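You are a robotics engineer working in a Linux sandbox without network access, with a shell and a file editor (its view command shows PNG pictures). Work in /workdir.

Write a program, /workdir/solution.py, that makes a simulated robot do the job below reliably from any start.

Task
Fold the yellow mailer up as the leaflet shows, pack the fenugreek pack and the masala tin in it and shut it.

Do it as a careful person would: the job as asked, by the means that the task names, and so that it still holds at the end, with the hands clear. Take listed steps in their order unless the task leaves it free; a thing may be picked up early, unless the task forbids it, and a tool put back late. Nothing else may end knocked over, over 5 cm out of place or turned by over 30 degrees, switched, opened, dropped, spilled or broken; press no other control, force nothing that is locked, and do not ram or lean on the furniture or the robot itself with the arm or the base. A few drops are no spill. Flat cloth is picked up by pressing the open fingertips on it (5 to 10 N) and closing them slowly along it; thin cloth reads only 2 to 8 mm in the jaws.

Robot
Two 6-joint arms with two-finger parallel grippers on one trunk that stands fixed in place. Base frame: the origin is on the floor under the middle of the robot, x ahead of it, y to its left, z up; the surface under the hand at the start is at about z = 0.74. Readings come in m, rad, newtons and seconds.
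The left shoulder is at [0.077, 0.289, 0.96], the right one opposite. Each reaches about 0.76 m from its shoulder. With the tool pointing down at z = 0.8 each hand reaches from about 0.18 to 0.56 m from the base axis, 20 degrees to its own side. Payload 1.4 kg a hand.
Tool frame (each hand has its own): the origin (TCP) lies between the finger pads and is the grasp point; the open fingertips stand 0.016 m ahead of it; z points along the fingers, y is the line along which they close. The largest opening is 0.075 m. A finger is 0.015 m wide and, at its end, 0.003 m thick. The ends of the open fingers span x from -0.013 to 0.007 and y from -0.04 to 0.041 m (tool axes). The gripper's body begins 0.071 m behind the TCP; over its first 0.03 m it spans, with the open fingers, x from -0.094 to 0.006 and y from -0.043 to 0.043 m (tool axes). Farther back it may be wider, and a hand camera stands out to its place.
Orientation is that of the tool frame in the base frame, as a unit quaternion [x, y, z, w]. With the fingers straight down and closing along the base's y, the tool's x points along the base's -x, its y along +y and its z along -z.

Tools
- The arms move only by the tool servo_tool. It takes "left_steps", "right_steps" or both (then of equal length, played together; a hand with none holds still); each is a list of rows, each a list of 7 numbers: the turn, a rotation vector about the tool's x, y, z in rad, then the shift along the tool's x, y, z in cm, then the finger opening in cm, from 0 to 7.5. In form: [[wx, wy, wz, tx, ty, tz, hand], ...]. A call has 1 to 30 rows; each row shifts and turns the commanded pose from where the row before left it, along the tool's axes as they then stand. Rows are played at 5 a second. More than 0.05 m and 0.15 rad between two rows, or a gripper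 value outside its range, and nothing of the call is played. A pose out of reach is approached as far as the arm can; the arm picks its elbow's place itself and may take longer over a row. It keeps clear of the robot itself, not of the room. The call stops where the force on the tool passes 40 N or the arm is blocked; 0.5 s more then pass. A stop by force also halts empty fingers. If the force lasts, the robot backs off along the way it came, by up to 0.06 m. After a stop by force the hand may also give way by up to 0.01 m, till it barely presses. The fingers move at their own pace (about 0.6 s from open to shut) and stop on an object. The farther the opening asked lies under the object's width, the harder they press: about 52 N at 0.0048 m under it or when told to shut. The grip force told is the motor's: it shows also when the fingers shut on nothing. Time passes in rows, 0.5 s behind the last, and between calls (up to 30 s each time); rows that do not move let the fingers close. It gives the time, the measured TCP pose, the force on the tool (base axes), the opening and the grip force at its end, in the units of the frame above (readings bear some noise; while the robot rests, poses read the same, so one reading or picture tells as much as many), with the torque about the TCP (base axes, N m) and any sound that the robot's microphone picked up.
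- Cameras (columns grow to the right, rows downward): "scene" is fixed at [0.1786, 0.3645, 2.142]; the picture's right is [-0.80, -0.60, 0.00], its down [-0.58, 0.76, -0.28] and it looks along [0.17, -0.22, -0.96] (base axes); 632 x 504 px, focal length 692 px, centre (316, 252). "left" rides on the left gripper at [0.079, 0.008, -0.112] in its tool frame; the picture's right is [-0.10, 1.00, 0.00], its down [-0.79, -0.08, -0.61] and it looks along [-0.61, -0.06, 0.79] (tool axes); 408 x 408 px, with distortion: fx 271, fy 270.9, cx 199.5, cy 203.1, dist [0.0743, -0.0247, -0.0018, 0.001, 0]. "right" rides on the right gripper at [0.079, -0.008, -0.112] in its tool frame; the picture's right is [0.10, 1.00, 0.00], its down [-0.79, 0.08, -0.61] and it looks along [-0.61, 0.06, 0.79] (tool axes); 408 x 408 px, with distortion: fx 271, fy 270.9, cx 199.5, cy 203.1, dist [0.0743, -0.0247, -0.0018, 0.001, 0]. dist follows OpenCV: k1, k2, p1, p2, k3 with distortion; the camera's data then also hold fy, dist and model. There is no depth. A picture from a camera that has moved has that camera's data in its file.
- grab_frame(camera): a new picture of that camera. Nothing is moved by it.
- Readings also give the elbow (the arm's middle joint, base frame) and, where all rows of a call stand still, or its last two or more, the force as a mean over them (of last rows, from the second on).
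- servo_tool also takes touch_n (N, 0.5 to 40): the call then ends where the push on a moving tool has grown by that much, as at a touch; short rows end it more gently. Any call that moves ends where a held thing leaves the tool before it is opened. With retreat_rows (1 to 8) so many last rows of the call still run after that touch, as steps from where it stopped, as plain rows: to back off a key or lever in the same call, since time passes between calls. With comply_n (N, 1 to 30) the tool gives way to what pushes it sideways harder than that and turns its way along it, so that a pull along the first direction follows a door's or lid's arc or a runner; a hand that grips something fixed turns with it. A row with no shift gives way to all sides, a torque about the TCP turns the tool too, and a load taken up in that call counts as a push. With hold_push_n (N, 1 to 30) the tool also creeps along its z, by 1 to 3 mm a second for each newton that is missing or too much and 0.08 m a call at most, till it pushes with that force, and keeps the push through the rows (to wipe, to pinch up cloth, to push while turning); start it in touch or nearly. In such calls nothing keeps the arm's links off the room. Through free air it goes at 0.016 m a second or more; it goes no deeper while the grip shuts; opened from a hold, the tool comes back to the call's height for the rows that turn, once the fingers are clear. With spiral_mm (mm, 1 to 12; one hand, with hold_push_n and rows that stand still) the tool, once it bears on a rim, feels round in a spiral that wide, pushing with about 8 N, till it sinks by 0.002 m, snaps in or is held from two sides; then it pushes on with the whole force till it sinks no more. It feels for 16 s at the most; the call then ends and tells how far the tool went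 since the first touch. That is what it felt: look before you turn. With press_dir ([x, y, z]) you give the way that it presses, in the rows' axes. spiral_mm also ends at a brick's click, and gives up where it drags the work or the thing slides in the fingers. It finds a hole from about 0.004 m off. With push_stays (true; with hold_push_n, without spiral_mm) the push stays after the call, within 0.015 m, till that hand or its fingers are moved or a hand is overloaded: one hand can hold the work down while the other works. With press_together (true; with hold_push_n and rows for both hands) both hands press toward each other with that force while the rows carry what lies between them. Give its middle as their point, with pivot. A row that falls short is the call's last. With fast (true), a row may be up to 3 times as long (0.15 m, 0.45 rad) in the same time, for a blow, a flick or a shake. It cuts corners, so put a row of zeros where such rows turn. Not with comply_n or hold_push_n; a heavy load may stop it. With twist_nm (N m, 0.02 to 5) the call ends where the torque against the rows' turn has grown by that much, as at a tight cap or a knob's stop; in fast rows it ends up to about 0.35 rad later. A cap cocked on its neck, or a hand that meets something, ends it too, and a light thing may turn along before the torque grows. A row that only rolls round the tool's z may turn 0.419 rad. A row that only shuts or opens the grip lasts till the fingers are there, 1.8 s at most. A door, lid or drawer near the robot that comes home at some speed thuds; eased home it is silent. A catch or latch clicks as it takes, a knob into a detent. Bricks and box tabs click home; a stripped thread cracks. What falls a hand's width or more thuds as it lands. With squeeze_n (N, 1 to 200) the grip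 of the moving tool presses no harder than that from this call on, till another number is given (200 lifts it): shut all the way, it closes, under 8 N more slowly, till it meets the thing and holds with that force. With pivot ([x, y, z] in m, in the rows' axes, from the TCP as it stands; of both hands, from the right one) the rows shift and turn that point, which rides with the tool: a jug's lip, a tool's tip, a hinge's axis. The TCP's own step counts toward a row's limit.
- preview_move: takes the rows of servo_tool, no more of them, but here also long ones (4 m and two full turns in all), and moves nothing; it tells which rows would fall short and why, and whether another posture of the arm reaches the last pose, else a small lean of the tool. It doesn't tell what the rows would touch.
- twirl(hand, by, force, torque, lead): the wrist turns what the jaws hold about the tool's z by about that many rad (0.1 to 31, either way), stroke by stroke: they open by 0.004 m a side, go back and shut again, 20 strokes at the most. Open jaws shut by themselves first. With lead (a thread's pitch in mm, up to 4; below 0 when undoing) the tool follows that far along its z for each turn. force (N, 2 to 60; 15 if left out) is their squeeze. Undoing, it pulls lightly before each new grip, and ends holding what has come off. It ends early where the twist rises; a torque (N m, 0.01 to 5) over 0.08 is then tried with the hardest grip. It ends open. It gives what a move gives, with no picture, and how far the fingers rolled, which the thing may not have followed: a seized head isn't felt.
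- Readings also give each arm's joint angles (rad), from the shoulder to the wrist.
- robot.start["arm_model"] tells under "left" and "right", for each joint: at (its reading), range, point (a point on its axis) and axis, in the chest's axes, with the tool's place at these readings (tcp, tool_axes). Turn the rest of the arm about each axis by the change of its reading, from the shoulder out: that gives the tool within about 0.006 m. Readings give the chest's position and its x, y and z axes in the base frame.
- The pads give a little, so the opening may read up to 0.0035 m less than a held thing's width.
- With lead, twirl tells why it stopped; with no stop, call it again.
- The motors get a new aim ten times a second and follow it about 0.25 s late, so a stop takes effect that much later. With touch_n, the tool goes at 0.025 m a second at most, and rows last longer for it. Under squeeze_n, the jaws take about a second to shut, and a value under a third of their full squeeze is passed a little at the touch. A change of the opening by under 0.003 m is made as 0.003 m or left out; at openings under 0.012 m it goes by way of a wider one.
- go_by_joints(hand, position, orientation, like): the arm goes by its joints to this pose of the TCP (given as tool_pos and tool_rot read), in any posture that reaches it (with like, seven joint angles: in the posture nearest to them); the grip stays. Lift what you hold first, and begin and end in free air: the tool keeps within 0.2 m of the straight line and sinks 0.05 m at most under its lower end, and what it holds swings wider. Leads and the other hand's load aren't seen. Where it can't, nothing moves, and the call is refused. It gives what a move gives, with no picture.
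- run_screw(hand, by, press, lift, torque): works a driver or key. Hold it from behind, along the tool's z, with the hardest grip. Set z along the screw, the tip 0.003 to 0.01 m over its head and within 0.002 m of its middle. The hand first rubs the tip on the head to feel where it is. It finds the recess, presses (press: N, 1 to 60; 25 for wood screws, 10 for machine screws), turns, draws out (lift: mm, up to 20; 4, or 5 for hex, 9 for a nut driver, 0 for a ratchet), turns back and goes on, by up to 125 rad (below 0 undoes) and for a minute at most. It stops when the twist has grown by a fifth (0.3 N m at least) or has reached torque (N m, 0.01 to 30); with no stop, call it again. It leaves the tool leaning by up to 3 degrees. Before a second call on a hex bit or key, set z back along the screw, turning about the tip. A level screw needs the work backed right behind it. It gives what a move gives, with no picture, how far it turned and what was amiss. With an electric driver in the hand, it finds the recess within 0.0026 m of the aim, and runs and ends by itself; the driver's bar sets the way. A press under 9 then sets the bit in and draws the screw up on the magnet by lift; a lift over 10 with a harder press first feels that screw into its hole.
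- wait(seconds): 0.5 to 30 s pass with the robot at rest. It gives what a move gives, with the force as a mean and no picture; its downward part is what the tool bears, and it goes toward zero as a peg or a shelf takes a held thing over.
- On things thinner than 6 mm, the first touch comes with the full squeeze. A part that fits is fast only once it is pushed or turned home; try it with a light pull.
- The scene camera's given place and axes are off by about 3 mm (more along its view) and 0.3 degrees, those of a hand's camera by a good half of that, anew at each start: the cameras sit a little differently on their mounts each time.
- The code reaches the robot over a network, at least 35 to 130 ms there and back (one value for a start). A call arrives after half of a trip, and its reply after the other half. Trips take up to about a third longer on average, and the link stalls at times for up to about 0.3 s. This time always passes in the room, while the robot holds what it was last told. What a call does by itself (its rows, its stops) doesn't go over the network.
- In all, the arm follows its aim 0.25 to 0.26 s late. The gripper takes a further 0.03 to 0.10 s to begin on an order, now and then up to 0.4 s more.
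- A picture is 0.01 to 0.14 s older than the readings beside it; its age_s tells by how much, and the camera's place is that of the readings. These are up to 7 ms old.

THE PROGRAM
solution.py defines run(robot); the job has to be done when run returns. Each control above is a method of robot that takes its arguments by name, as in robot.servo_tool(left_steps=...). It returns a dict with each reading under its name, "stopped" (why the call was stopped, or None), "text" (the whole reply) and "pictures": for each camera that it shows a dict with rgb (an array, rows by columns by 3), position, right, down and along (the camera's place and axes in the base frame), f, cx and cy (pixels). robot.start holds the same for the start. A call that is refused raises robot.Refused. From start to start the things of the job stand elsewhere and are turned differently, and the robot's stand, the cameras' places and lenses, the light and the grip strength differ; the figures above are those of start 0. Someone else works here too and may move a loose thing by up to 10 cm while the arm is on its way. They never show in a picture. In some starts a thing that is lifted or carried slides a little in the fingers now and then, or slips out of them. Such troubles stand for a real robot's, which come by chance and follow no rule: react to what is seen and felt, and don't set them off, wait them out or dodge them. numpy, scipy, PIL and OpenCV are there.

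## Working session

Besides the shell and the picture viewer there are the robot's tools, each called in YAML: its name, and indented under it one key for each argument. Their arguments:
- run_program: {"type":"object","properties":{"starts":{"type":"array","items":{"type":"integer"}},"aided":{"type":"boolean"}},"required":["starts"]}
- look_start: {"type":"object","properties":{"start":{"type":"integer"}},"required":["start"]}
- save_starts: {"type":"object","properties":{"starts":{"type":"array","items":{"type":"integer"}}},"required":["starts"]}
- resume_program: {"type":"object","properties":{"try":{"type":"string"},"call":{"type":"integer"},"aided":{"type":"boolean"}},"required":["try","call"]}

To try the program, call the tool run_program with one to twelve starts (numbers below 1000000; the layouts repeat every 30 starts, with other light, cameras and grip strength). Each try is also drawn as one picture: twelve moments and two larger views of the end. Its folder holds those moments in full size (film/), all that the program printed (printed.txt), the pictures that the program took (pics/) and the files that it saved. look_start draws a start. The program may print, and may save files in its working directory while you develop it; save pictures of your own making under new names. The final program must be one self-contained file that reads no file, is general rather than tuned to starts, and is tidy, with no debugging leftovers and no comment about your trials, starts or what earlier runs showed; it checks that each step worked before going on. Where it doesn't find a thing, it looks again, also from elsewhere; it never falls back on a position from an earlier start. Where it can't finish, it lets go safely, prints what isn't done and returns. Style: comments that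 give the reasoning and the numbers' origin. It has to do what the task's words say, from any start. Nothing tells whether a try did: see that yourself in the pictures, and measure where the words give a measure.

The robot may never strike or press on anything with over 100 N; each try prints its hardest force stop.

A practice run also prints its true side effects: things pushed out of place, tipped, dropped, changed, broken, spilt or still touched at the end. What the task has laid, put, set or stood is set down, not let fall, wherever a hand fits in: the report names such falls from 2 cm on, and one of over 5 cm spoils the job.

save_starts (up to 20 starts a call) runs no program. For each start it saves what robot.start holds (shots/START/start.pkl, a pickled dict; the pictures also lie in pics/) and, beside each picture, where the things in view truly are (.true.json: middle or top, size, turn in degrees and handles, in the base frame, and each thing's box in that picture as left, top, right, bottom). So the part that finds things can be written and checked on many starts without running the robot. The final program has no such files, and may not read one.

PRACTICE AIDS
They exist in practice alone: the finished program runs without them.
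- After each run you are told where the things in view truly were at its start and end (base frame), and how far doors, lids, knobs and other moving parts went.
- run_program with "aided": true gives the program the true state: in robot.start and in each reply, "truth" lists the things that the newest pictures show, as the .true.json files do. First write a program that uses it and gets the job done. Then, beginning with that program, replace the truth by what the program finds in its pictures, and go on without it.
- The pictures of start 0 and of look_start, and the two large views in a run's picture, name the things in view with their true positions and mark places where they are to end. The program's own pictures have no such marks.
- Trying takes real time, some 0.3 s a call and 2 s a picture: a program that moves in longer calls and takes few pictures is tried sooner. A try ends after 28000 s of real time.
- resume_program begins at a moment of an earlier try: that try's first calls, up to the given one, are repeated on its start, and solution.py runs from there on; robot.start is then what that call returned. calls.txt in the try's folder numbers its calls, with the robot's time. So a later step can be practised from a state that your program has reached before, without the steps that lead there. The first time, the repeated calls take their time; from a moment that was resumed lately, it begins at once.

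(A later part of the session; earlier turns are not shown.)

run_program:
  starts: [54,55,56,57,58,59,60,61,62,73,74,78]
  aided: true

```text
start 54: the program ran to its end; ended at 1724 s after 707 calls; force stops 0; side effects: none; picture: runs/103_start54/film.png
truly, at the start (base frame, m): yellow mailer middle [0.396, 0.148, 0.741], turned -95.0 degrees; fenugreek pack middle [0.413, -0.22, 0.758], turned 5.0 degrees; yellow mailer inside top [0.4, 0.148, 0.743], turned -95.0 degrees; masala tin middle [0.422, -0.314, 0.758], turned 5.0 degrees; yellow mailer front wall middle [0.304, 0.157, 0.741], turned to 0.0 degrees (shut 90.0, open 0.0); yellow mailer right front ear middle [0.294, 0.03, 0.741], turned to -0.0 degrees (shut 90.0, open 0.0); yellow mailer right outer wall middle [0.385, 0.014, 0.741], turned to 0.0 degrees (shut 90.0, open 0.0); yellow mailer left front ear middle [0.316, 0.283, 0.741], turned to -0.0 degrees (shut 90.0, open 0.0); yellow mailer right wall top middle [0.381, -0.021, 0.741], turned to 0.0 degrees (shut 90.0, open 0.0); yellow mailer back wall middle [0.489, 0.14, 0.741], turned to -0.0 degrees (shut 90.0, open 0.0); yellow mailer left outer wall middle [0.408, 0.283, 0.741], turned to 0.0 degrees (shut 90.0, open 0.0); yellow mailer right inner wall middle [0.378, -0.055, 0.741], turned to 0.0 degrees (shut 90.0, open 0.0); yellow mailer right back ear middle [0.477, 0.013, 0.741], turned to 0.0 degrees (shut 90.0, open 0.0); yellow mailer left wall top middle [0.411, 0.318, 0.741], turned to 0.0 degrees (shut 90.0, open 0.0); yellow mailer left back ear middle [0.499, 0.267, 0.741], turned to 0.0 degrees (shut 90.0, open 0.0); yellow mailer left inner wall middle [0.414, 0.352, 0.741], turned to 0.0 degrees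 (shut 90.0, open 0.0)
truly, at the end (base frame, m): yellow mailer middle [0.365, 0.175, 0.741], turned -98.0 degrees; fenugreek pack middle [0.36, 0.178, 0.752], turned 89.0 degrees; yellow mailer inside top [0.369, 0.174, 0.743], turned -98.0 degrees; masala tin middle [0.369, 0.179, 0.77], turned 83.0 degrees; yellow mailer tuck flap middle [0.403, 0.17, 0.95], turned to 1.2 degrees (shut 90.0, open 0.0); yellow mailer left lid wing middle [0.406, 0.263, 0.861], turned to 88.0 degrees (shut 90.0, open 0.0); yellow mailer right lid wing middle [0.396, 0.054, 0.864], turned to 11.7 degrees (shut 90.0, open 0.0); yellow mailer left wall top middle [0.378, 0.274, 0.804], turned to 93.0 degrees (shut 90.0, open 0.0); yellow mailer right wall top middle [0.351, 0.075, 0.805], turned to 89.9 degrees (shut 90.0, open 0.0); yellow mailer left outer wall middle [0.379, 0.277, 0.773], turned to 89.6 degrees (shut 90.0, open 0.0); yellow mailer lid middle [0.417, 0.168, 0.864], turned to 9.3 degrees (shut 90.0, open 0.0); yellow mailer left inner wall middle [0.378, 0.27, 0.773], turned to 86.3 degrees (shut 90.0, open 0.0); yellow mailer front wall middle [0.304, 0.183, 0.773], turned to 91.2 degrees (shut 90.0, open 0.0); yellow mailer right outer wall middle [0.351, 0.072, 0.773], turned to 89.6 degrees (shut 90.0, open 0.0); yellow mailer right inner wall middle [0.352, 0.079, 0.774], turned to 89.5 degrees (shut 90.0, open 0.0); yellow mailer back wall middle [0.426, 0.166, 0.773], turned to 89.6 degrees (shut 90.0, open 0.0)
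truly, parts that move: yellow mailer front wall turns from 90 (shut) to 0 (open) degrees: 0 at the start, 0 to 140.5 on the way, 91.2 at the end; yellow mailer right front ear turns from 90 (shut) to 0 (open) degrees: -0 at the start, -8.8 to 140 on the way, 89.5 at the end; yellow mailer right outer wall turns from 90 (shut) to 0 (open) degrees: 0 at the start, -4.8 to 90.4 on the way, 89.6 at the end; yellow mailer left front ear turns from 90 (shut) to 0 (open) degrees: -0 at the start, -8.8 to 142.7 on the way, 89.6 at the end; yellow mailer right wall top turns from 90 (shut) to 0 (open) degrees: 0 at the start, 0 to 97.5 on the way, 89.9 at the end; yellow mailer back wall turns from 90 (shut) to 0 (open) degrees: -0 at the start, -1.2 to 147.4 on the way, 89.6 at the end; yellow mailer left outer wall turns from 90 (shut) to 0 (open) degrees: 0 at the start, -2.1 to 90.4 on the way, 89.6 at the end; yellow mailer right inner wall turns from 90 (shut) to 0 (open) degrees: 0 at the start, 0 to 106.3 on the way, 89.5 at the end

start 55: the program ran to its end; ended at 1838 s after 938 calls; force stops 1, the hardest at 40 N; side effects: none; picture: runs/103_start55/film.png
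truly, at the start (base frame, m): yellow mailer middle [0.353, 0.094, 0.741], turned -93.0 degrees; fenugreek pack middle [0.315, -0.278, 0.758], turned 42.0 degrees; yellow mailer inside top [0.357, 0.094, 0.743], turned -93.0 degrees; masala tin middle [0.378, -0.348, 0.758], turned 42.0 degrees; yellow mailer front wall middle [0.261, 0.099, 0.741], turned to 0.0 degrees (shut 90.0, open 0.0); yellow mailer right front ear middle [0.255, -0.028, 0.741], turned to -0.0 degrees (shut 90.0, open 0.0); bamboo board middle [0.347, -0.313, 0.744], turned 42.0 degrees; yellow mailer right outer wall middle [0.346, -0.041, 0.741], turned to 0.0 degrees (shut 90.0, open 0.0); yellow mailer right wall top middle [0.344, -0.075, 0.741], turned to 0.0 degrees (shut 90.0, open 0.0); yellow mailer right inner wall middle [0.342, -0.11, 0.741], turned to 0.0 degrees (shut 90.0, open 0.0); yellow mailer left front ear middle [0.269, 0.227, 0.741], turned to -0.0 degrees (shut 90.0, open 0.0); yellow mailer back wall middle [0.446, 0.089, 0.741], turned to -0.0 degrees (shut 90.0, open 0.0); yellow mailer right back ear middle [0.438, -0.038, 0.741], turned to 0.0 degrees (shut 90.0, open 0.0); yellow mailer left outer wall middle [0.361, 0.229, 0.741], turned to 0.0 degrees (shut 90.0, open 0.0); yellow mailer left wall top middle [0.363, 0.264, 0.741], turned to 0.0 degrees (shut 90.0, open 0.0); yellow mailer left back ear middle [0.452, 0.216, 0.741], turned to 0.0 degrees (shut 90.0, open 0.0)
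truly, at the end (base frame, m): yellow mailer middle [0.369, 0.14, 0.741], turned -86.0 degrees; fenugreek pack middle [0.315, -0.278, 0.758], turned 42.0 degrees; yellow mailer inside top [0.373, 0.141, 0.743], turned -86.0 degrees; yellow mailer left inner wall middle [0.359, 0.289, 0.786], turned to 78.8 degrees (shut 90.0, open 0.0); yellow mailer left wall top middle [0.357, 0.307, 0.76], turned to 36.4 degrees (shut 90.0, open 0.0); yellow mailer right inner wall middle [0.378, 0.007, 0.814], turned to 59.9 degrees (shut 90.0, open 0.0); yellow mailer left front ear middle [0.323, 0.241, 0.775], turned to 83.2 degrees (shut 90.0, open 0.0); yellow mailer left outer wall middle [0.36, 0.274, 0.749], turned to 14.1 degrees (shut 90.0, open 0.0); yellow mailer left lid wing middle [0.463, 0.263, 0.859], turned to 0.0 degrees (shut 90.0, open 0.0); yellow mailer right wall top middle [0.379, -0.011, 0.787], turned to 27.6 degrees (shut 90.0, open 0.0); yellow mailer left back ear middle [0.407, 0.248, 0.779], turned to 80.3 degrees (shut 90.0, open 0.0); yellow mailer right lid wing middle [0.478, 0.032, 0.859], turned to 1.1 degrees (shut 90.0, open 0.0); yellow mailer right front ear middle [0.337, 0.033, 0.775], turned to 80.0 degrees (shut 90.0, open 0.0); yellow mailer right outer wall middle [0.378, 0.014, 0.762], turned to 41.4 degrees (shut 90.0, open 0.0); yellow mailer right back ear middle [0.422, 0.04, 0.779], turned to 82.1 degrees (shut 90.0, open 0.0); yellow mailer tuck flap middle [0.499, 0.149, 0.941], turned to -0.2 degrees (shut 90.0, open 0.0)
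truly, parts that move: yellow mailer front wall turns from 90 (shut) to 0 (open) degrees: 0 at the start, 0 to 140.1 on the way, 81.5 at the end; yellow mailer right front ear turns from 90 (shut) to 0 (open) degrees: -0 at the start, -7.9 to 137.9 on the way, 80 at the end; yellow mailer right outer wall turns from 90 (shut) to 0 (open) degrees: 0 at the start, -1.1 to 90.5 on the way, 41.4 at the end; yellow mailer right wall top turns from 90 (shut) to 0 (open) degrees: 0 at the start, -12.7 to 73.8 on the way, 27.6 at the end; yellow mailer right inner wall turns from 90 (shut) to 0 (open) degrees: 0 at the start, 0 to 124.3 on the way, 59.9 at the end; yellow mailer left front ear turns from 90 (shut) to 0 (open) degrees: -0 at the start, -7.9 to 144.4 on the way, 83.2 at the end; yellow mailer back wall turns from 90 (shut) to 0 (open) degrees: -0 at the start, -0 to 134.6 on the way, 70.7 at the end; yellow mailer right back ear turns from 90 (shut) to 0 (open) degrees: 0 at the start, -6.1 to 152.9 on the way, 82.1 at the end

start 56: the program ran to its end; ended at 1469 s after 690 calls; force stops 0; side effects: none; picture: runs/103_start56/film.png
truly, at the start (base frame, m): yellow mailer middle [0.337, 0.192, 0.741], turned -93.0 degrees; fenugreek pack middle [0.465, -0.285, 0.758], turned 165.0 degrees; yellow mailer inside top [0.341, 0.191, 0.743], turned -93.0 degrees; masala tin middle [0.49, -0.194, 0.758], turned 165.0 degrees; yellow mailer left inner wall middle [0.35, 0.395, 0.741], turned to 0.0 degrees (shut 90.0, open 0.0); yellow t-shirt middle [0.533, -0.491, 0.772], its own corners (two of the hem, then the upper outer ends) [[0.454, -0.495, 0.741], [0.526, -0.487, 0.741], [0.582, -0.589, 0.741], [0.478, -0.414, 0.741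]], the middle of its top edge [0.617, -0.514, 0.745], 21% lying open; yellow mailer left wall top middle [0.348, 0.361, 0.741], turned to 0.0 degrees (shut 90.0, open 0.0); yellow mailer left outer wall middle [0.346, 0.326, 0.741], turned to 0.0 degrees (shut 90.0, open 0.0); yellow mailer left front ear middle [0.254, 0.324, 0.741], turned to -0.0 degrees (shut 90.0, open 0.0); yellow mailer left back ear middle [0.437, 0.313, 0.741], turned to 0.0 degrees (shut 90.0, open 0.0); blue napkin middle [0.542, 0.718, 0.765], its own corners [[0.5, 0.726, 0.741], [0.538, 0.828, 0.741], [0.492, 0.737, 0.789], [0.607, 0.594, 0.743]], 21% lying open; bamboo board middle [0.477, -0.24, 0.744], turned 165.0 degrees; yellow mailer left lid wing middle [0.529, 0.296, 0.741], turned to 0.0 degrees (shut 90.0, open 0.0); yellow mailer front wall middle [0.245, 0.197, 0.741], turned to 0.0 degrees (shut 90.0, open 0.0); yellow mailer back wall middle [0.43, 0.186, 0.741], turned to -0.0 degrees (shut 90.0, open 0.0)
truly, at the end (base frame, m): yellow mailer middle [0.428, 0.106, 0.741], turned -138.0 degrees; yellow mailer front wall middle [0.387, 0.152, 0.773], turned to 89.2 degrees (shut 90.0, open 0.0); yellow mailer tuck flap middle [0.389, 0.15, 0.772], turned to 88.6 degrees (shut 90.0, open 0.0); yellow mailer right wall top middle [0.353, 0.039, 0.805], turned to 82.0 degrees (shut 90.0, open 0.0); yellow mailer left wall top middle [0.503, 0.172, 0.804], turned to 91.3 degrees (shut 90.0, open 0.0); yellow mailer back wall middle [0.468, 0.06, 0.773], turned to 91.2 degrees (shut 90.0, open 0.0); yellow mailer lid middle [0.428, 0.106, 0.802], turned to 91.0 degrees (shut 90.0, open 0.0); yellow mailer left inner wall middle [0.5, 0.17, 0.773], turned to 88.1 degrees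 (shut 90.0, open 0.0); yellow mailer left outer wall middle [0.505, 0.174, 0.773], turned to 89.6 degrees (shut 90.0, open 0.0); yellow mailer right lid wing middle [0.361, 0.046, 0.779], turned to 94.9 degrees (shut 90.0, open 0.0); yellow mailer right inner wall middle [0.356, 0.042, 0.774], turned to 97.3 degrees (shut 90.0, open 0.0); bamboo board middle [0.477, -0.24, 0.744], turned 165.0 degrees; yellow mailer right outer wall middle [0.351, 0.037, 0.773], turned to 89.6 degrees (shut 90.0, open 0.0); mailer leaflet middle [0.745, 0.103, 0.873], turned -99.0 degrees; yellow t-shirt middle [0.533, -0.491, 0.772], its own corners (two of the hem, then the upper outer ends) [[0.454, -0.495, 0.741], [0.526, -0.487, 0.741], [0.582, -0.589, 0.741], [0.478, -0.414, 0.741]], the middle of its top edge [0.617, -0.514, 0.745], 21% lying open
truly, parts that move: yellow mailer left inner wall turns from 90 (shut) to 0 (open) degrees: 0 at the start, -0.1 to 107.7 on the way, 88.1 at the end; yellow mailer left wall top turns from 90 (shut) to 0 (open) degrees: 0 at the start, -0.1 to 97.4 on the way, 91.3 at the end; yellow mailer left outer wall turns from 90 (shut) to 0 (open) degrees: 0 at the start, -3 to 90.4 on the way, 89.6 at the end; yellow mailer left front ear turns from 90 (shut) to 0 (open) degrees: -0 at the start, -6.7 to 145.5 on the way, 89.5 at the end; yellow mailer left back ear turns from 90 (shut) to 0 (open) degrees: 0 at the start, -23.3 to 135 on the way, 89.5 at the end; yellow mailer left lid wing turns from 90 (shut) to 0 (open) degrees: 0 at the start, -7.2 to 172 on the way, 95.4 at the end; yellow mailer front wall turns from 90 (shut) to 0 (open) degrees: 0 at the start, 0 to 139.4 on the way, 89.2 at the end; yellow mailer back wall turns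 from 90 (shut) to 0 (open) degrees: -0 at the start, -0.5 to 146.6 on the way, 91.2 at the end

start 57: the program ran to its end; ended at 1643 s after 777 calls; force stops 0; side effects: none; picture: runs/103_start57/film.png
truly, at the start (base frame, m): yellow mailer middle [0.373, 0.172, 0.741], turned -74.0 degrees; fenugreek pack middle [0.38, -0.267, 0.758], turned -132.0 degrees; yellow mailer inside top [0.377, 0.174, 0.743], turned -74.0 degrees; masala tin middle [0.31, -0.205, 0.758], turned -132.0 degrees; yellow mailer front wall middle [0.284, 0.146, 0.741], turned to 0.0 degrees (shut 90.0, open 0.0); yellow mailer left outer wall middle [0.336, 0.302, 0.741], turned to 0.0 degrees (shut 90.0, open 0.0); yellow mailer back wall middle [0.463, 0.199, 0.741], turned to -0.0 degrees (shut 90.0, open 0.0); yellow mailer left front ear middle [0.25, 0.269, 0.741], turned to -0.0 degrees (shut 90.0, open 0.0); yellow mailer left wall top middle [0.326, 0.336, 0.741], turned to 0.0 degrees (shut 90.0, open 0.0); yellow mailer left back ear middle [0.426, 0.32, 0.741], turned to 0.0 degrees (shut 90.0, open 0.0); yellow mailer right outer wall middle [0.411, 0.043, 0.741], turned to 0.0 degrees (shut 90.0, open 0.0); yellow mailer right front ear middle [0.321, 0.024, 0.741], turned to -0.0 degrees (shut 90.0, open 0.0); yellow mailer left inner wall middle [0.316, 0.368, 0.741], turned to 0.0 degrees (shut 90.0, open 0.0); yellow mailer right back ear middle [0.497, 0.076, 0.741], turned to 0.0 degrees (shut 90.0, open 0.0); yellow mailer right wall top middle [0.421, 0.009, 0.741], turned to 0.0 degrees (shut 90.0, open 0.0); yellow mailer lid middle [0.551, 0.224, 0.741], turned to -0.0 degrees (shut 90.0, open 0.0)
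truly, at the end (base frame, m): yellow mailer middle [0.416, 0.322, 0.741], turned -135.0 degrees; yellow mailer front wall middle [0.372, 0.366, 0.773], turned to 89.2 degrees (shut 90.0, open 0.0); yellow mailer tuck flap middle [0.374, 0.364, 0.772], turned to 88.7 degrees (shut 90.0, open 0.0); yellow mailer lid middle [0.416, 0.322, 0.802], turned to 91.0 degrees (shut 90.0, open 0.0); yellow mailer left wall top middle [0.487, 0.392, 0.804], turned to 94.3 degrees (shut 90.0, open 0.0); yellow mailer left lid wing middle [0.481, 0.386, 0.779], turned to 89.8 degrees (shut 90.0, open 0.0); yellow mailer left inner wall middle [0.484, 0.39, 0.773], turned to 85.1 degrees (shut 90.0, open 0.0); yellow mailer left outer wall middle [0.489, 0.395, 0.773], turned to 89.6 degrees (shut 90.0, open 0.0); yellow mailer right wall top middle [0.345, 0.251, 0.804], turned to 93.6 degrees (shut 90.0, open 0.0); yellow mailer right lid wing middle [0.351, 0.258, 0.779], turned to 92.8 degrees (shut 90.0, open 0.0); yellow mailer right inner wall middle [0.347, 0.254, 0.773], turned to 85.7 degrees (shut 90.0, open 0.0); yellow mailer right outer wall middle [0.342, 0.249, 0.773], turned to 89.6 degrees (shut 90.0, open 0.0); yellow mailer back wall middle [0.459, 0.279, 0.773], turned to 91.2 degrees (shut 90.0, open 0.0); bamboo board middle [0.345, -0.236, 0.744], turned -132.0 degrees; mailer leaflet middle [0.79, 0.126, 0.873], turned -103.0 degrees; blue napkin middle [0.592, 0.717, 0.765], its own corners [[0.55, 0.726, 0.741], [0.588, 0.828, 0.741], [0.543, 0.737, 0.79], [0.664, 0.592, 0.743]], 21% lying open
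truly, parts that move: yellow mailer front wall turns from 90 (shut) to 0 (open) degrees: 0 at the start, -0.2 to 139 on the way, 89.2 at the end; yellow mailer left outer wall turns from 90 (shut) to 0 (open) degrees: 0 at the start, 0 to 90.4 on the way, 89.6 at the end; yellow mailer back wall turns from 90 (shut) to 0 (open) degrees: -0 at the start, -0 to 144.7 on the way, 91.2 at the end; yellow mailer left front ear turns from 90 (shut) to 0 (open) degrees: -0 at the start, -6.5 to 140.4 on the way, 89.5 at the end; yellow mailer left wall top turns from 90 (shut) to 0 (open) degrees: 0 at the start, 0 to 98.3 on the way, 94.3 at the end; yellow mailer left back ear turns from 90 (shut) to 0 (open) degrees: 0 at the start, -18.7 to 135.8 on the way, 89.5 at the end; yellow mailer right outer wall turns from 90 (shut) to 0 (open) degrees: 0 at the start, -6.7 to 90.4 on the way, 89.6 at the end; yellow mailer right front ear turns from 90 (shut) to 0 (open) degrees: -0 at the start, -6.5 to 138.7 on the way, 89.5 at the end

start 58: the program ran to its end; ended at 1453 s after 713 calls; force stops 0; side effects: none; picture: runs/103_start58/film.png
truly, at the start (base frame, m): yellow mailer middle [0.442, 0.19, 0.741], turned -71.0 degrees; fenugreek pack middle [0.507, -0.163, 0.758], turned 62.0 degrees; yellow mailer inside top [0.446, 0.192, 0.743], turned -71.0 degrees; masala tin middle [0.59, -0.207, 0.758], turned 62.0 degrees; yellow mailer front wall middle [0.354, 0.161, 0.741], turned to 0.0 degrees (shut 90.0, open 0.0); yellow mailer left front ear middle [0.314, 0.282, 0.741], turned to -0.0 degrees (shut 90.0, open 0.0); yellow mailer right front ear middle [0.396, 0.04, 0.741], turned to -0.0 degrees (shut 90.0, open 0.0); yellow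 mailer left outer wall middle [0.399, 0.318, 0.741], turned to 0.0 degrees (shut 90.0, open 0.0); yellow mailer right outer wall middle [0.485, 0.063, 0.741], turned to 0.0 degrees (shut 90.0, open 0.0); yellow mailer left wall top middle [0.388, 0.351, 0.741], turned to 0.0 degrees (shut 90.0, open 0.0); yellow mailer right wall top middle [0.496, 0.03, 0.741], turned to 0.0 degrees (shut 90.0, open 0.0); yellow mailer back wall middle [0.53, 0.22, 0.741], turned to -0.0 degrees (shut 90.0, open 0.0); yellow mailer left inner wall middle [0.377, 0.384, 0.741], turned to 0.0 degrees (shut 90.0, open 0.0); yellow t-shirt middle [0.633, -0.441, 0.772], its own corners (two of the hem, then the upper outer ends) [[0.554, -0.445, 0.741], [0.626, -0.437, 0.741], [0.682, -0.539, 0.741], [0.578, -0.364, 0.741]], the middle of its top edge [0.717, -0.464, 0.745], 21% lying open; yellow mailer right inner wall middle [0.507, -0.003, 0.741], turned to 0.0 degrees (shut 90.0, open 0.0); yellow mailer left back ear middle [0.488, 0.34, 0.741], turned to 0.0 degrees (shut 90.0, open 0.0)
truly, at the end (base frame, m): yellow mailer middle [0.403, 0.332, 0.741], turned -136.0 degrees; yellow mailer front wall middle [0.359, 0.376, 0.773], turned to 89.2 degrees (shut 90.0, open 0.0); yellow mailer lid middle [0.403, 0.331, 0.802], turned to 91.0 degrees (shut 90.0, open 0.0); yellow mailer tuck flap middle [0.362, 0.374, 0.772], turned to 88.8 degrees (shut 90.0, open 0.0); yellow mailer right wall top middle [0.331, 0.261, 0.804], turned to 93.8 degrees (shut 90.0, open 0.0); yellow mailer left wall top middle [0.474, 0.402, 0.805], turned to 84.9 degrees (shut 90.0, open 0.0); yellow mailer right lid wing middle [0.338, 0.268, 0.779], turned to 94.1 degrees (shut 90.0, open 0.0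); yellow mailer left lid wing middle [0.467, 0.394, 0.779], turned to 95.4 degrees (shut 90.0, open 0.0); yellow mailer right inner wall middle [0.334, 0.264, 0.773], turned to 85.5 degrees (shut 90.0, open 0.0); yellow mailer left inner wall middle [0.472, 0.399, 0.774], turned to 94.5 degrees (shut 90.0, open 0.0); yellow mailer right outer wall middle [0.329, 0.259, 0.773], turned to 89.6 degrees (shut 90.0, open 0.0); yellow mailer left outer wall middle [0.477, 0.404, 0.773], turned to 89.6 degrees (shut 90.0, open 0.0); yellow mailer back wall middle [0.445, 0.288, 0.773], turned to 91.2 degrees (shut 90.0, open 0.0); bamboo board middle [0.548, -0.185, 0.744], turned 62.0 degrees; mailer leaflet middle [0.851, 0.168, 0.873], turned -107.0 degrees
truly, parts that move: yellow mailer front wall turns from 90 (shut) to 0 (open) degrees: 0 at the start, 0 to 139.5 on the way, 89.2 at the end; yellow mailer left front ear turns from 90 (shut) to 0 (open) degrees: -0 at the start, -6.7 to 146 on the way, 89.5 at the end; yellow mailer right front ear turns from 90 (shut) to 0 (open) degrees: -0 at the start, -6.7 to 145.3 on the way, 89.5 at the end; yellow mailer left outer wall turns from 90 (shut) to 0 (open) degrees: 0 at the start, -0.3 to 90.4 on the way, 89.6 at the end; yellow mailer right outer wall turns from 90 (shut) to 0 (open) degrees: 0 at the start, -0.2 to 90.4 on the way, 89.6 at the end; yellow mailer left wall top turns from 90 (shut) to 0 (open) degrees: 0 at the start, -0.1 to 98.1 on the way, 84.9 at the end; yellow mailer right wall top turns from 90 (shut) to 0 (open) degrees: 0 at the start, -0.5 to 98.3 on the way, 93.8 at the end; yellow mailer back wall turns from 90 (shut) to 0 (open) degrees: -0 at the start, -0 to 147.3 on the way, 91.2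 at the end

start 59: the program ran to its end; ended at 919 s after 349 calls; force stops 0; side effects: none; picture: runs/103_start59/film.png
truly, at the start (base frame, m): yellow mailer middle [0.303, 0.163, 0.741], turned -88.0 degrees; fenugreek pack middle [0.407, -0.186, 0.758], turned -14.0 degrees; yellow mailer inside top [0.307, 0.163, 0.743], turned -88.0 degrees; masala tin middle [0.384, -0.277, 0.758], turned -14.0 degrees; yellow mailer back wall middle [0.396, 0.167, 0.741], turned to -0.0 degrees (shut 90.0, open 0.0); yellow mailer left back ear middle [0.39, 0.294, 0.741], turned to 0.0 degrees (shut 90.0, open 0.0); yellow mailer left outer wall middle [0.298, 0.298, 0.741], turned to 0.0 degrees (shut 90.0, open 0.0); yellow mailer front wall middle [0.21, 0.16, 0.741], turned to 0.0 degrees (shut 90.0, open 0.0); yellow mailer left wall top middle [0.297, 0.333, 0.741], turned to 0.0 degrees (shut 90.0, open 0.0); yellow mailer lid middle [0.487, 0.17, 0.741], turned to -0.0 degrees (shut 90.0, open 0.0); yellow mailer left front ear middle [0.207, 0.287, 0.741], turned to -0.0 degrees (shut 90.0, open 0.0); yellow mailer left lid wing middle [0.484, 0.285, 0.741], turned to 0.0 degrees (shut 90.0, open 0.0); yellow mailer right back ear middle [0.399, 0.039, 0.741], turned to 0.0 degrees (shut 90.0, open 0.0); yellow mailer right outer wall middle [0.308, 0.028, 0.741], turned to 0.0 degrees (shut 90.0, open 0.0); yellow mailer left inner wall middle [0.296, 0.367, 0.741], turned to 0.0 degrees (shut 90.0, open 0.0); yellow mailer right lid wing middle [0.493, 0.055, 0.741], turned to 0.0 degrees (shut 90.0, open 0.0)
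truly, at the end (base frame, m): yellow mailer middle [0.274, 0.092, 0.742], turned -85.0 degrees; fenugreek pack middle [0.407, -0.198, 0.758], turned -11.0 degrees; yellow mailer inside top [0.278, 0.092, 0.743], turned -85.0 degrees; masala tin middle [0.389, -0.29, 0.758], turned -11.0 degrees; yellow mailer right inner wall middle [0.292, -0.112, 0.742], turned to -0.5 degrees (shut 90.0, open 0.0); yellow mailer right wall top middle [0.289, -0.077, 0.742], turned to 0.6 degrees (shut 90.0, open 0.0); yellow mailer right back ear middle [0.374, -0.027, 0.754], turned to -0.3 degrees (shut 90.0, open 0.0); bamboo board middle [0.398, -0.245, 0.744], turned -11.0 degrees; yellow mailer right outer wall middle [0.286, -0.043, 0.742], turned to 0.0 degrees (shut 90.0, open 0.0); yellow mailer left lid wing middle [0.437, 0.222, 0.793], turned to 0.3 degrees (shut 90.0, open 0.0); yellow mailer left back ear middle [0.351, 0.227, 0.755], turned to 1.0 degrees (shut 90.0, open 0.0); yellow mailer right lid wing middle [0.458, -0.008, 0.793], turned to 0.0 degrees (shut 90.0, open 0.0); yellow mailer left wall top middle [0.259, 0.261, 0.742], turned to 0.4 degrees (shut 90.0, open 0.0); yellow mailer left inner wall middle [0.256, 0.295, 0.742], turned to -0.4 degrees (shut 90.0, open 0.0); yellow mailer left outer wall middle [0.262, 0.226, 0.742], turned to 0.0 degrees (shut 90.0, open 0.0); yellow mailer right front ear middle [0.194, -0.043, 0.742], turned to 1.1 degrees (shut 90.0, open 0.0)
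truly, parts that move: yellow mailer back wall turns from 90 (shut) to 0 (open) degrees: -0 at the start, -0 to 90 on the way, 25.3 at the end; yellow mailer left back ear turns from 90 (shut) to 0 (open) degrees: 0 at the start, 0 to 1 on the way, 1 at the end; yellow mailer left outer wall turns from 90 (shut) to 0 (open) degrees: 0 at the start, 0 to 1.2 on the way, 0 at the end; yellow mailer front wall turns from 90 (shut) to 0 (open) degrees: 0 at the start, -0.1 to 0.1 on the way, 0 at the end; yellow mailer left wall top turns from 90 (shut) to 0 (open) degrees: 0 at the start, 0 to 0.5 on the way, 0.4 at the end; yellow mailer lid turns from 90 (shut) to 0 (open) degrees: -0 at the start, -1.2 to 8.9 on the way, -1.2 at the end; yellow mailer left front ear turns from 90 (shut) to 0 (open) degrees: -0 at the start, -0 to 1.3 on the way, 1.2 at the end; yellow mailer left lid wing turns from 90 (shut) to 0 (open) degrees: 0 at the start, 0 to 0.3 on the way, 0.3 at the end

start 60: the program ran to its end; ended at 1823 s after 904 calls; force stops 1, the hardest at 40 N; side effects: none; picture: runs/103_start60/film.png
truly, at the start (base frame, m): yellow mailer middle [0.398, 0.166, 0.741], turned -63.0 degrees; fenugreek pack middle [0.498, -0.222, 0.758], turned -40.0 degrees; yellow mailer inside top [0.402, 0.168, 0.743], turned -63.0 degrees; masala tin middle [0.438, -0.294, 0.758], turned -40.0 degrees; yellow mailer front wall middle [0.316, 0.124, 0.741], turned to 0.0 degrees (shut 90.0, open 0.0); yellow mailer left front ear middle [0.259, 0.238, 0.741], turned to -0.0 degrees (shut 90.0, open 0.0); yellow mailer right front ear middle [0.374, 0.011, 0.741], turned to -0.0 degrees (shut 90.0, open 0.0); yellow mailer left outer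 wall middle [0.338, 0.287, 0.741], turned to 0.0 degrees (shut 90.0, open 0.0); yellow mailer right outer wall middle [0.459, 0.046, 0.741], turned to 0.0 degrees (shut 90.0, open 0.0); yellow mailer left wall top middle [0.322, 0.318, 0.741], turned to 0.0 degrees (shut 90.0, open 0.0); yellow mailer back wall middle [0.482, 0.208, 0.741], turned to -0.0 degrees (shut 90.0, open 0.0); yellow mailer right wall top middle [0.475, 0.015, 0.741], turned to 0.0 degrees (shut 90.0, open 0.0); yellow mailer left inner wall middle [0.306, 0.348, 0.741], turned to 0.0 degrees (shut 90.0, open 0.0); yellow mailer left back ear middle [0.423, 0.321, 0.741], turned to 0.0 degrees (shut 90.0, open 0.0); yellow mailer right back ear middle [0.538, 0.094, 0.741], turned to 0.0 degrees (shut 90.0, open 0.0); yellow mailer right inner wall middle [0.491, -0.016, 0.741], turned to 0.0 degrees (shut 90.0, open 0.0)
truly, at the end (base frame, m): yellow mailer middle [0.41, 0.324, 0.741], turned -137.0 degrees; yellow mailer front wall middle [0.368, 0.369, 0.773], turned to 89.3 degrees (shut 90.0, open 0.0); yellow mailer tuck flap middle [0.37, 0.367, 0.772], turned to 88.6 degrees (shut 90.0, open 0.0); yellow mailer lid middle [0.411, 0.324, 0.802], turned to 91.1 degrees (shut 90.0, open 0.0); yellow mailer right wall top middle [0.337, 0.256, 0.805], turned to 79.8 degrees (shut 90.0, open 0.0); yellow mailer left wall top middle [0.484, 0.393, 0.805], turned to 85.0 degrees (shut 90.0, open 0.0); yellow mailer right lid wing middle [0.344, 0.262, 0.779], turned to 92.1 degrees (shut 90.0, open 0.0); yellow mailer right inner wall middle [0.34, 0.258, 0.775], turned to 99.4 degrees (shut 90.0, open 0.0); yellow mailer right outer wall middle [0.335, 0.254, 0.773], turned to 89.6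 degrees (shut 90.0, open 0.0); yellow mailer left lid wing middle [0.478, 0.387, 0.779], turned to 90.3 degrees (shut 90.0, open 0.0); yellow mailer left inner wall middle [0.481, 0.39, 0.774], turned to 94.3 degrees (shut 90.0, open 0.0); yellow mailer left outer wall middle [0.486, 0.395, 0.773], turned to 89.6 degrees (shut 90.0, open 0.0); yellow mailer back wall middle [0.452, 0.28, 0.773], turned to 91.1 degrees (shut 90.0, open 0.0); bamboo board middle [0.468, -0.258, 0.744], turned -40.0 degrees; mailer leaflet middle [0.848, 0.05, 0.873], turned -98.0 degrees
truly, parts that move: yellow mailer front wall turns from 90 (shut) to 0 (open) degrees: 0 at the start, 0 to 139.6 on the way, 89.3 at the end; yellow mailer left front ear turns from 90 (shut) to 0 (open) degrees: -0 at the start, -6.8 to 143.5 on the way, 89.5 at the end; yellow mailer right front ear turns from 90 (shut) to 0 (open) degrees: -0 at the start, -6.8 to 139.4 on the way, 89.6 at the end; yellow mailer left outer wall turns from 90 (shut) to 0 (open) degrees: 0 at the start, -0.1 to 90.4 on the way, 89.6 at the end; yellow mailer right outer wall turns from 90 (shut) to 0 (open) degrees: 0 at the start, -0.1 to 90.7 on the way, 89.6 at the end; yellow mailer left wall top turns from 90 (shut) to 0 (open) degrees: 0 at the start, -0.3 to 86 on the way, 85 at the end; yellow mailer back wall turns from 90 (shut) to 0 (open) degrees: -0 at the start, -0 to 146.6 on the way, 91.1 at the end; yellow mailer right wall top turns from 90 (shut) to 0 (open) degrees: 0 at the start, -0.4 to 80.3 on the way, 79.8 at the end

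start 61: the program ran to its end; ended at 1369 s after 659 calls; force stops 0; side effects: none; picture: runs/103_start61/film.png
truly, at the start (base frame, m): yellow mailer middle [0.367, 0.189, 0.741], turned -80.0 degrees; fenugreek pack middle [0.497, -0.226, 0.758], turned 131.0 degrees; yellow mailer inside top [0.371, 0.19, 0.743], turned -80.0 degrees; masala tin middle [0.567, -0.164, 0.758], turned 131.0 degrees; yellow mailer front wall middle [0.276, 0.172, 0.741], turned to 0.0 degrees (shut 90.0, open 0.0); yellow mailer back wall middle [0.459, 0.206, 0.741], turned to -0.0 degrees (shut 90.0, open 0.0); yellow mailer left outer wall middle [0.343, 0.322, 0.741], turned to 0.0 degrees (shut 90.0, open 0.0); yellow mailer right outer wall middle [0.391, 0.056, 0.741], turned to 0.0 degrees (shut 90.0, open 0.0); yellow mailer left front ear middle [0.254, 0.298, 0.741], turned to -0.0 degrees (shut 90.0, open 0.0); yellow mailer right front ear middle [0.3, 0.047, 0.741], turned to -0.0 degrees (shut 90.0, open 0.0); yellow mailer left back ear middle [0.435, 0.331, 0.741], turned to 0.0 degrees (shut 90.0, open 0.0); yellow mailer left wall top middle [0.337, 0.356, 0.741], turned to 0.0 degrees (shut 90.0, open 0.0); yellow mailer right back ear middle [0.48, 0.08, 0.741], turned to 0.0 degrees (shut 90.0, open 0.0); yellow mailer right wall top middle [0.398, 0.022, 0.741], turned to 0.0 degrees (shut 90.0, open 0.0); yellow mailer left inner wall middle [0.331, 0.39, 0.741], turned to 0.0 degrees (shut 90.0, open 0.0); yellow mailer lid middle [0.549, 0.222, 0.741], turned to -0.0 degrees (shut 90.0, open 0.0)
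truly, at the end (base frame, m): yellow mailer left wall top middle [0.484, 0.167, 0.804], turned to 93.7 degrees (shut 90.0, open 0.0); yellow mailer left outer wall middle [0.486, 0.169, 0.773], turned to 89.6 degrees (shut 90.0, open 0.0); yellow mailer left lid wing middle [0.478, 0.159, 0.779], turned to 92.8 degrees (shut 90.0, open 0.0); yellow mailer left inner wall middle [0.481, 0.164, 0.773], turned to 85.6 degrees (shut 90.0, open 0.0); yellow mailer right wall top middle [0.364, 0.006, 0.805], turned to 89.1 degrees (shut 90.0, open 0.0); yellow mailer right lid wing middle [0.37, 0.014, 0.779], turned to 94.3 degrees (shut 90.0, open 0.0); yellow mailer right outer wall middle [0.362, 0.003, 0.773], turned to 89.6 degrees (shut 90.0, open 0.0); yellow mailer front wall middle [0.374, 0.123, 0.773], turned to 89.2 degrees (shut 90.0, open 0.0); yellow mailer tuck flap middle [0.377, 0.121, 0.772], turned to 88.7 degrees (shut 90.0, open 0.0); yellow mailer right inner wall middle [0.366, 0.009, 0.774], turned to 90.2 degrees (shut 90.0, open 0.0); yellow mailer lid middle [0.424, 0.086, 0.802], turned to 91.0 degrees (shut 90.0, open 0.0); bamboo board middle [0.533, -0.194, 0.744], turned 131.0 degrees; yellow mailer back wall middle [0.473, 0.05, 0.773], turned to 91.2 degrees (shut 90.0, open 0.0); mailer leaflet middle [0.785, 0.201, 0.873], turned -86.0 degrees; yellow t-shirt middle [0.583, -0.441, 0.772], its own corners (two of the hem, then the upper outer ends) [[0.504, -0.445, 0.741], [0.576, -0.437, 0.741], [0.632, -0.539, 0.741], [0.528, -0.364, 0.741]], the middle of its top edge [0.667, -0.464, 0.745], 21% lying open
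truly, parts that move: yellow mailer front wall turns from 90 (shut) to 0 (open) degrees: 0 at the start, 0 to 135.1 on the way, 89.2 at the end; yellow mailer back wall turns from 90 (shut) to 0 (open) degrees: -0 at the start, -0 to 145.9 on the way, 91.2 at the end; yellow mailer left outer wall turns from 90 (shut) to 0 (open) degrees: 0 at the start, 0 to 90.4 on the way, 89.6 at the end; yellow mailer right outer wall turns from 90 (shut) to 0 (open) degrees: 0 at the start, -6.7 to 90.4 on the way, 89.6 at the end; yellow mailer left front ear turns from 90 (shut) to 0 (open) degrees: -0 at the start, -1.1 to 141.9 on the way, 89.5 at the end; yellow mailer right front ear turns from 90 (shut) to 0 (open) degrees: -0 at the start, -1.1 to 143.5 on the way, 89.5 at the end; yellow mailer left back ear turns from 90 (shut) to 0 (open) degrees: 0 at the start, -21.8 to 142.1 on the way, 89.5 at the end; yellow mailer left wall top turns from 90 (shut) to 0 (open) degrees: 0 at the start, -0.1 to 98.6 on the way, 93.7 at the end

start 62: the program ran to its end; ended at 563 s after 278 calls; force stops 0; side effects: spice mailer flap is still touched; picture: runs/103_start62/film.png
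truly, at the start (base frame, m): yellow mailer middle [0.307, 0.238, 0.741], turned -115.0 degrees; fenugreek pack middle [0.392, -0.155, 0.758], turned 115.0 degrees; yellow mailer inside top [0.311, 0.236, 0.743], turned -115.0 degrees; masala tin middle [0.477, -0.115, 0.758], turned 115.0 degrees; yellow mailer front wall middle [0.223, 0.277, 0.741], turned to 0.0 degrees (shut 90.0, open 0.0); yellow mailer back wall middle [0.392, 0.198, 0.741], turned to -0.0 degrees (shut 90.0, open 0.0); yellow mailer left outer wall middle [0.364, 0.36, 0.741], turned to 0.0 degrees (shut 90.0, open 0.0); yellow mailer left front ear middle [0.278, 0.392, 0.741], turned to -0.0 degrees (shut 90.0, open 0.0); yellow mailer left back ear middle [0.444, 0.315, 0.741], turned to 0.0 degrees (shut 90.0, open 0.0); yellow mailer right outer wall middle [0.25, 0.116, 0.741], turned to 0.0 degrees (shut 90.0, open 0.0); yellow mailer left wall top middle [0.379, 0.392, 0.741], turned to 0.0 degrees (shut 90.0, open 0.0); yellow mailer right front ear middle [0.17, 0.161, 0.741], turned to -0.0 degrees (shut 90.0, open 0.0); yellow mailer right back ear middle [0.336, 0.084, 0.741], turned to 0.0 degrees (shut 90.0, open 0.0); yellow mailer right wall top middle [0.235, 0.084, 0.741], turned to 0.0 degrees (shut 90.0, open 0.0); yellow mailer left inner wall middle [0.394, 0.423, 0.741], turned to 0.0 degrees (shut 90.0, open 0.0); yellow mailer lid middle [0.474, 0.16, 0.741], turned to -0.0 degrees (shut 90.0, open 0.0)
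truly, at the end (base frame, m): yellow mailer middle [0.257, 0.441, 0.75], turned 175.0 degrees; fenugreek pack middle [0.392, -0.155, 0.758], turned 115.0 degrees; yellow mailer inside top [0.256, 0.437, 0.751], turned 175.0 degrees; masala tin middle [0.477, -0.115, 0.758], turned 115.0 degrees; yellow mailer tuck flap middle [0.234, 0.176, 0.789], turned to 0.1 degrees (shut 90.0, open 0.0); yellow mailer left lid wing middle [0.356, 0.25, 0.77], turned to -0.7 degrees (shut 90.0, open 0.0); yellow mailer lid middle [0.242, 0.261, 0.77], turned to -1.6 degrees (shut 90.0, open 0.0); yellow mailer front wall middle [0.264, 0.533, 0.762], turned to -0.3 degrees (shut 90.0, open 0.0); yellow mailer right front ear middle [0.137, 0.542, 0.762], turned to 0.6 degrees (shut 90.0, open 0.0); yellow mailer right outer wall middle [0.122, 0.452, 0.75], turned to 0.9 degrees (shut 90.0, open 0.0); yellow mailer back wall middle [0.249, 0.35, 0.749], turned to 21.6 degrees (shut 90.0, open 0.0); yellow mailer right wall top middle [0.087, 0.455, 0.751], turned to 1.1 degrees (shut 90.0, open 0.0); yellow mailer right back ear middle [0.122, 0.362, 0.749], turned to 0.3 degrees (shut 90.0, open 0.0); yellow mailer right lid wing middle [0.126, 0.27, 0.77], turned to -0.0 degrees (shut 90.0, open 0.0); yellow mailer right inner wall middle [0.053, 0.458, 0.753], turned to 1.1 degrees (shut 90.0, open 0.0); yellow mailer left front ear middle [0.391, 0.521, 0.762], turned to -0.2 degrees (shut 90.0, open 0.0)
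truly, parts that move: yellow mailer front wall turns from 90 (shut) to 0 (open) degrees: 0 at the start, -0.3 to 0 on the way, -0.3 at the end; yellow mailer back wall turns from 90 (shut) to 0 (open) degrees: -0 at the start, -0 to 62.9 on the way, 21.6 at the end; yellow mailer left outer wall turns from 90 (shut) to 0 (open) degrees: 0 at the start, -5.6 to 0 on the way, -0 at the end; yellow mailer left front ear turns from 90 (shut) to 0 (open) degrees: -0 at the start, -0.2 to -0 on the way, -0.2 at the end; yellow mailer left back ear turns from 90 (shut) to 0 (open) degrees: 0 at the start, -5.7 to 0 on the way, -0.6 at the end; yellow mailer right outer wall turns from 90 (shut) to 0 (open) degrees: 0 at the start, 0 to 1.1 on the way, 0.9 at the end; yellow mailer left wall top turns from 90 (shut) to 0 (open) degrees: 0 at the start, -0.1 to 1.3 on the way, -0.1 at the end; yellow mailer right front ear turns from 90 (shut) to 0 (open) degrees: -0 at the start, -0 to 0.7 on the way, 0.6 at the end

start 73: the program ran to its end; ended at 144 s after 122 calls; force stops 1, the hardest at 40 N; side effects: none; picture: runs/103_start73/film.png
truly, at the start (base frame, m): yellow mailer middle [0.293, 0.254, 0.741], turned -91.0 degrees; fenugreek pack middle [0.415, -0.17, 0.758], turned 179.0 degrees; yellow mailer inside top [0.297, 0.254, 0.743], turned -91.0 degrees; masala tin middle [0.416, -0.076, 0.758], turned 179.0 degrees; yellow t-shirt middle [0.533, -0.39, 0.772], its own corners (two of the hem, then the upper outer ends) [[0.454, -0.395, 0.741], [0.526, -0.387, 0.741], [0.582, -0.489, 0.741], [0.478, -0.313, 0.741]], the middle of its top edge [0.617, -0.414, 0.745], 21% lying open; yellow mailer left outer wall middle [0.296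, 0.389, 0.741], turned to 0.0 degrees (shut 90.0, open 0.0); yellow mailer back wall middle [0.386, 0.252, 0.741], turned to -0.0 degrees (shut 90.0, open 0.0); yellow mailer left back ear middle [0.387, 0.379, 0.741], turned to 0.0 degrees (shut 90.0, open 0.0); yellow mailer left wall top middle [0.296, 0.423, 0.741], turned to 0.0 degrees (shut 90.0, open 0.0); yellow mailer front wall middle [0.2, 0.255, 0.741], turned to 0.0 degrees (shut 90.0, open 0.0); yellow mailer left front ear middle [0.204, 0.383, 0.741], turned to -0.0 degrees (shut 90.0, open 0.0); yellow mailer left inner wall middle [0.297, 0.458, 0.741], turned to 0.0 degrees (shut 90.0, open 0.0); yellow mailer left lid wing middle [0.481, 0.365, 0.741], turned to 0.0 degrees (shut 90.0, open 0.0); yellow mailer lid middle [0.477, 0.25, 0.741], turned to -0.0 degrees (shut 90.0, open 0.0); yellow mailer right outer wall middle [0.29, 0.119, 0.741], turned to 0.0 degrees (shut 90.0, open 0.0); yellow mailer right back ear middle [0.382, 0.124, 0.741], turned to 0.0 degrees (shut 90.0, open 0.0)
truly, at the end (base frame, m): yellow mailer middle [0.272, 0.258, 0.742], turned -89.0 degrees; fenugreek pack middle [0.415, -0.17, 0.758], turned 179.0 degrees; yellow mailer inside top [0.276, 0.258, 0.743], turned -89.0 degrees; masala tin middle [0.416, -0.076, 0.758], turned 179.0 degrees; yellow mailer right back ear middle [0.366, 0.132, 0.742], turned to 0.5 degrees (shut 90.0, open 0.0); yellow mailer right lid wing middle [0.46, 0.147, 0.742], turned to 0.8 degrees (shut 90.0, open 0.0); yellow mailer right inner wall middle [0.277, 0.053, 0.742], turned to -0.4 degrees (shut 90.0, open 0.0); bamboo board middle [0.415, -0.123, 0.744], turned 179.0 degrees; yellow mailer right wall top middle [0.276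, 0.088, 0.742], turned to 0.1 degrees (shut 90.0, open 0.0); yellow mailer left outer wall middle [0.269, 0.393, 0.742], turned to 0.1 degrees (shut 90.0, open 0.0); yellow mailer left wall top middle [0.268, 0.427, 0.742], turned to 0.1 degrees (shut 90.0, open 0.0); yellow mailer left front ear middle [0.177, 0.383, 0.742], turned to 0.4 degrees (shut 90.0, open 0.0); yellow mailer right outer wall middle [0.275, 0.123, 0.742], turned to 0.2 degrees (shut 90.0, open 0.0); yellow mailer left inner wall middle [0.267, 0.462, 0.742], turned to 0.1 degrees (shut 90.0, open 0.0); yellow mailer left back ear middle [0.36, 0.387, 0.742], turned to 0.4 degrees (shut 90.0, open 0.0); yellow mailer front wall middle [0.179, 0.255, 0.742], turned to 0.1 degrees (shut 90.0, open 0.0)
truly, parts that move: yellow mailer left outer wall turns from 90 (shut) to 0 (open) degrees: 0 at the start, 0 to 0.1 on the way, 0.1 at the end; yellow mailer back wall turns from 90 (shut) to 0 (open) degrees: -0 at the start, -0 to 3.2 on the way, 0 at the end; yellow mailer left back ear turns from 90 (shut) to 0 (open) degrees: 0 at the start, 0 to 0.4 on the way, 0.4 at the end; yellow mailer left wall top turns from 90 (shut) to 0 (open) degrees: 0 at the start, 0 to 0.1 on the way, 0.1 at the end; yellow mailer front wall turns from 90 (shut) to 0 (open) degrees: 0 at the start, 0 to 0.1 on the way, 0.1 at the end; yellow mailer left front ear turns from 90 (shut) to 0 (open) degrees: -0 at the start, -0 to 0.4 on the way, 0.4 at the end; yellow mailer left inner wall turns from 90 (shut) to 0 (open) degrees: 0 at the start, 0 to 0.1 on the way, 0.1 at the end; yellow mailer left lid wing turns from 90 (shut) to 0 (open) degrees: 0 at the start, 0 to 0 on the way, 0 at the end

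start 74: the program ran to its end; ended at 2186 s after 1047 calls; force stops 1, the hardest at 40 N; side effects: none; picture: runs/103_start74/film.png
truly, at the start (base frame, m): yellow mailer middle [0.416, 0.345, 0.741], turned -95.0 degrees; fenugreek pack middle [0.427, 0.004, 0.758], turned 14.0 degrees; yellow mailer inside top [0.419, 0.344, 0.743], turned -95.0 degrees; masala tin middle [0.45, -0.087, 0.758], turned 14.0 degrees; yellow mailer front wall middle [0.323, 0.353, 0.741], turned to 0.0 degrees (shut 90.0, open 0.0); yellow mailer right front ear middle [0.312, 0.226, 0.741], turned to -0.0 degrees (shut 90.0, open 0.0); yellow mailer right outer wall middle [0.403, 0.21, 0.741], turned to 0.0 degrees (shut 90.0, open 0.0); yellow mailer right wall top middle [0.4, 0.175, 0.741], turned to 0.0 degrees (shut 90.0, open 0.0); yellow mailer left front ear middle [0.336, 0.48, 0.741], turned to -0.0 degrees (shut 90.0, open 0.0); yellow mailer right inner wall middle [0.396, 0.141, 0.741], turned to 0.0 degrees (shut 90.0, open 0.0); yellow mailer left outer wall middle [0.428, 0.479, 0.741], turned to 0.0 degrees (shut 90.0, open 0.0); yellow mailer back wall middle [0.508, 0.336, 0.741], turned to -0.0 degrees (shut 90.0, open 0.0); yellow mailer right back ear middle [0.495, 0.209, 0.741], turned to 0.0 degrees (shut 90.0, open 0.0); yellow mailer left wall top middle [0.431, 0.514, 0.741], turned to 0.0 degrees (shut 90.0, open 0.0); yellow t-shirt middle [0.633, -0.391, 0.772], its own corners (two of the hem, then the upper outer ends) [[0.554, -0.395, 0.741], [0.626, -0.387, 0.741], [0.682, -0.489, 0.741], [0.578, -0.314, 0.741]], the middle of its top edge [0.717, -0.414, 0.745], 21% lying open; yellow mailer left inner wall middle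 [0.435, 0.548, 0.741], turned to 0.0 degrees (shut 90.0, open 0.0)
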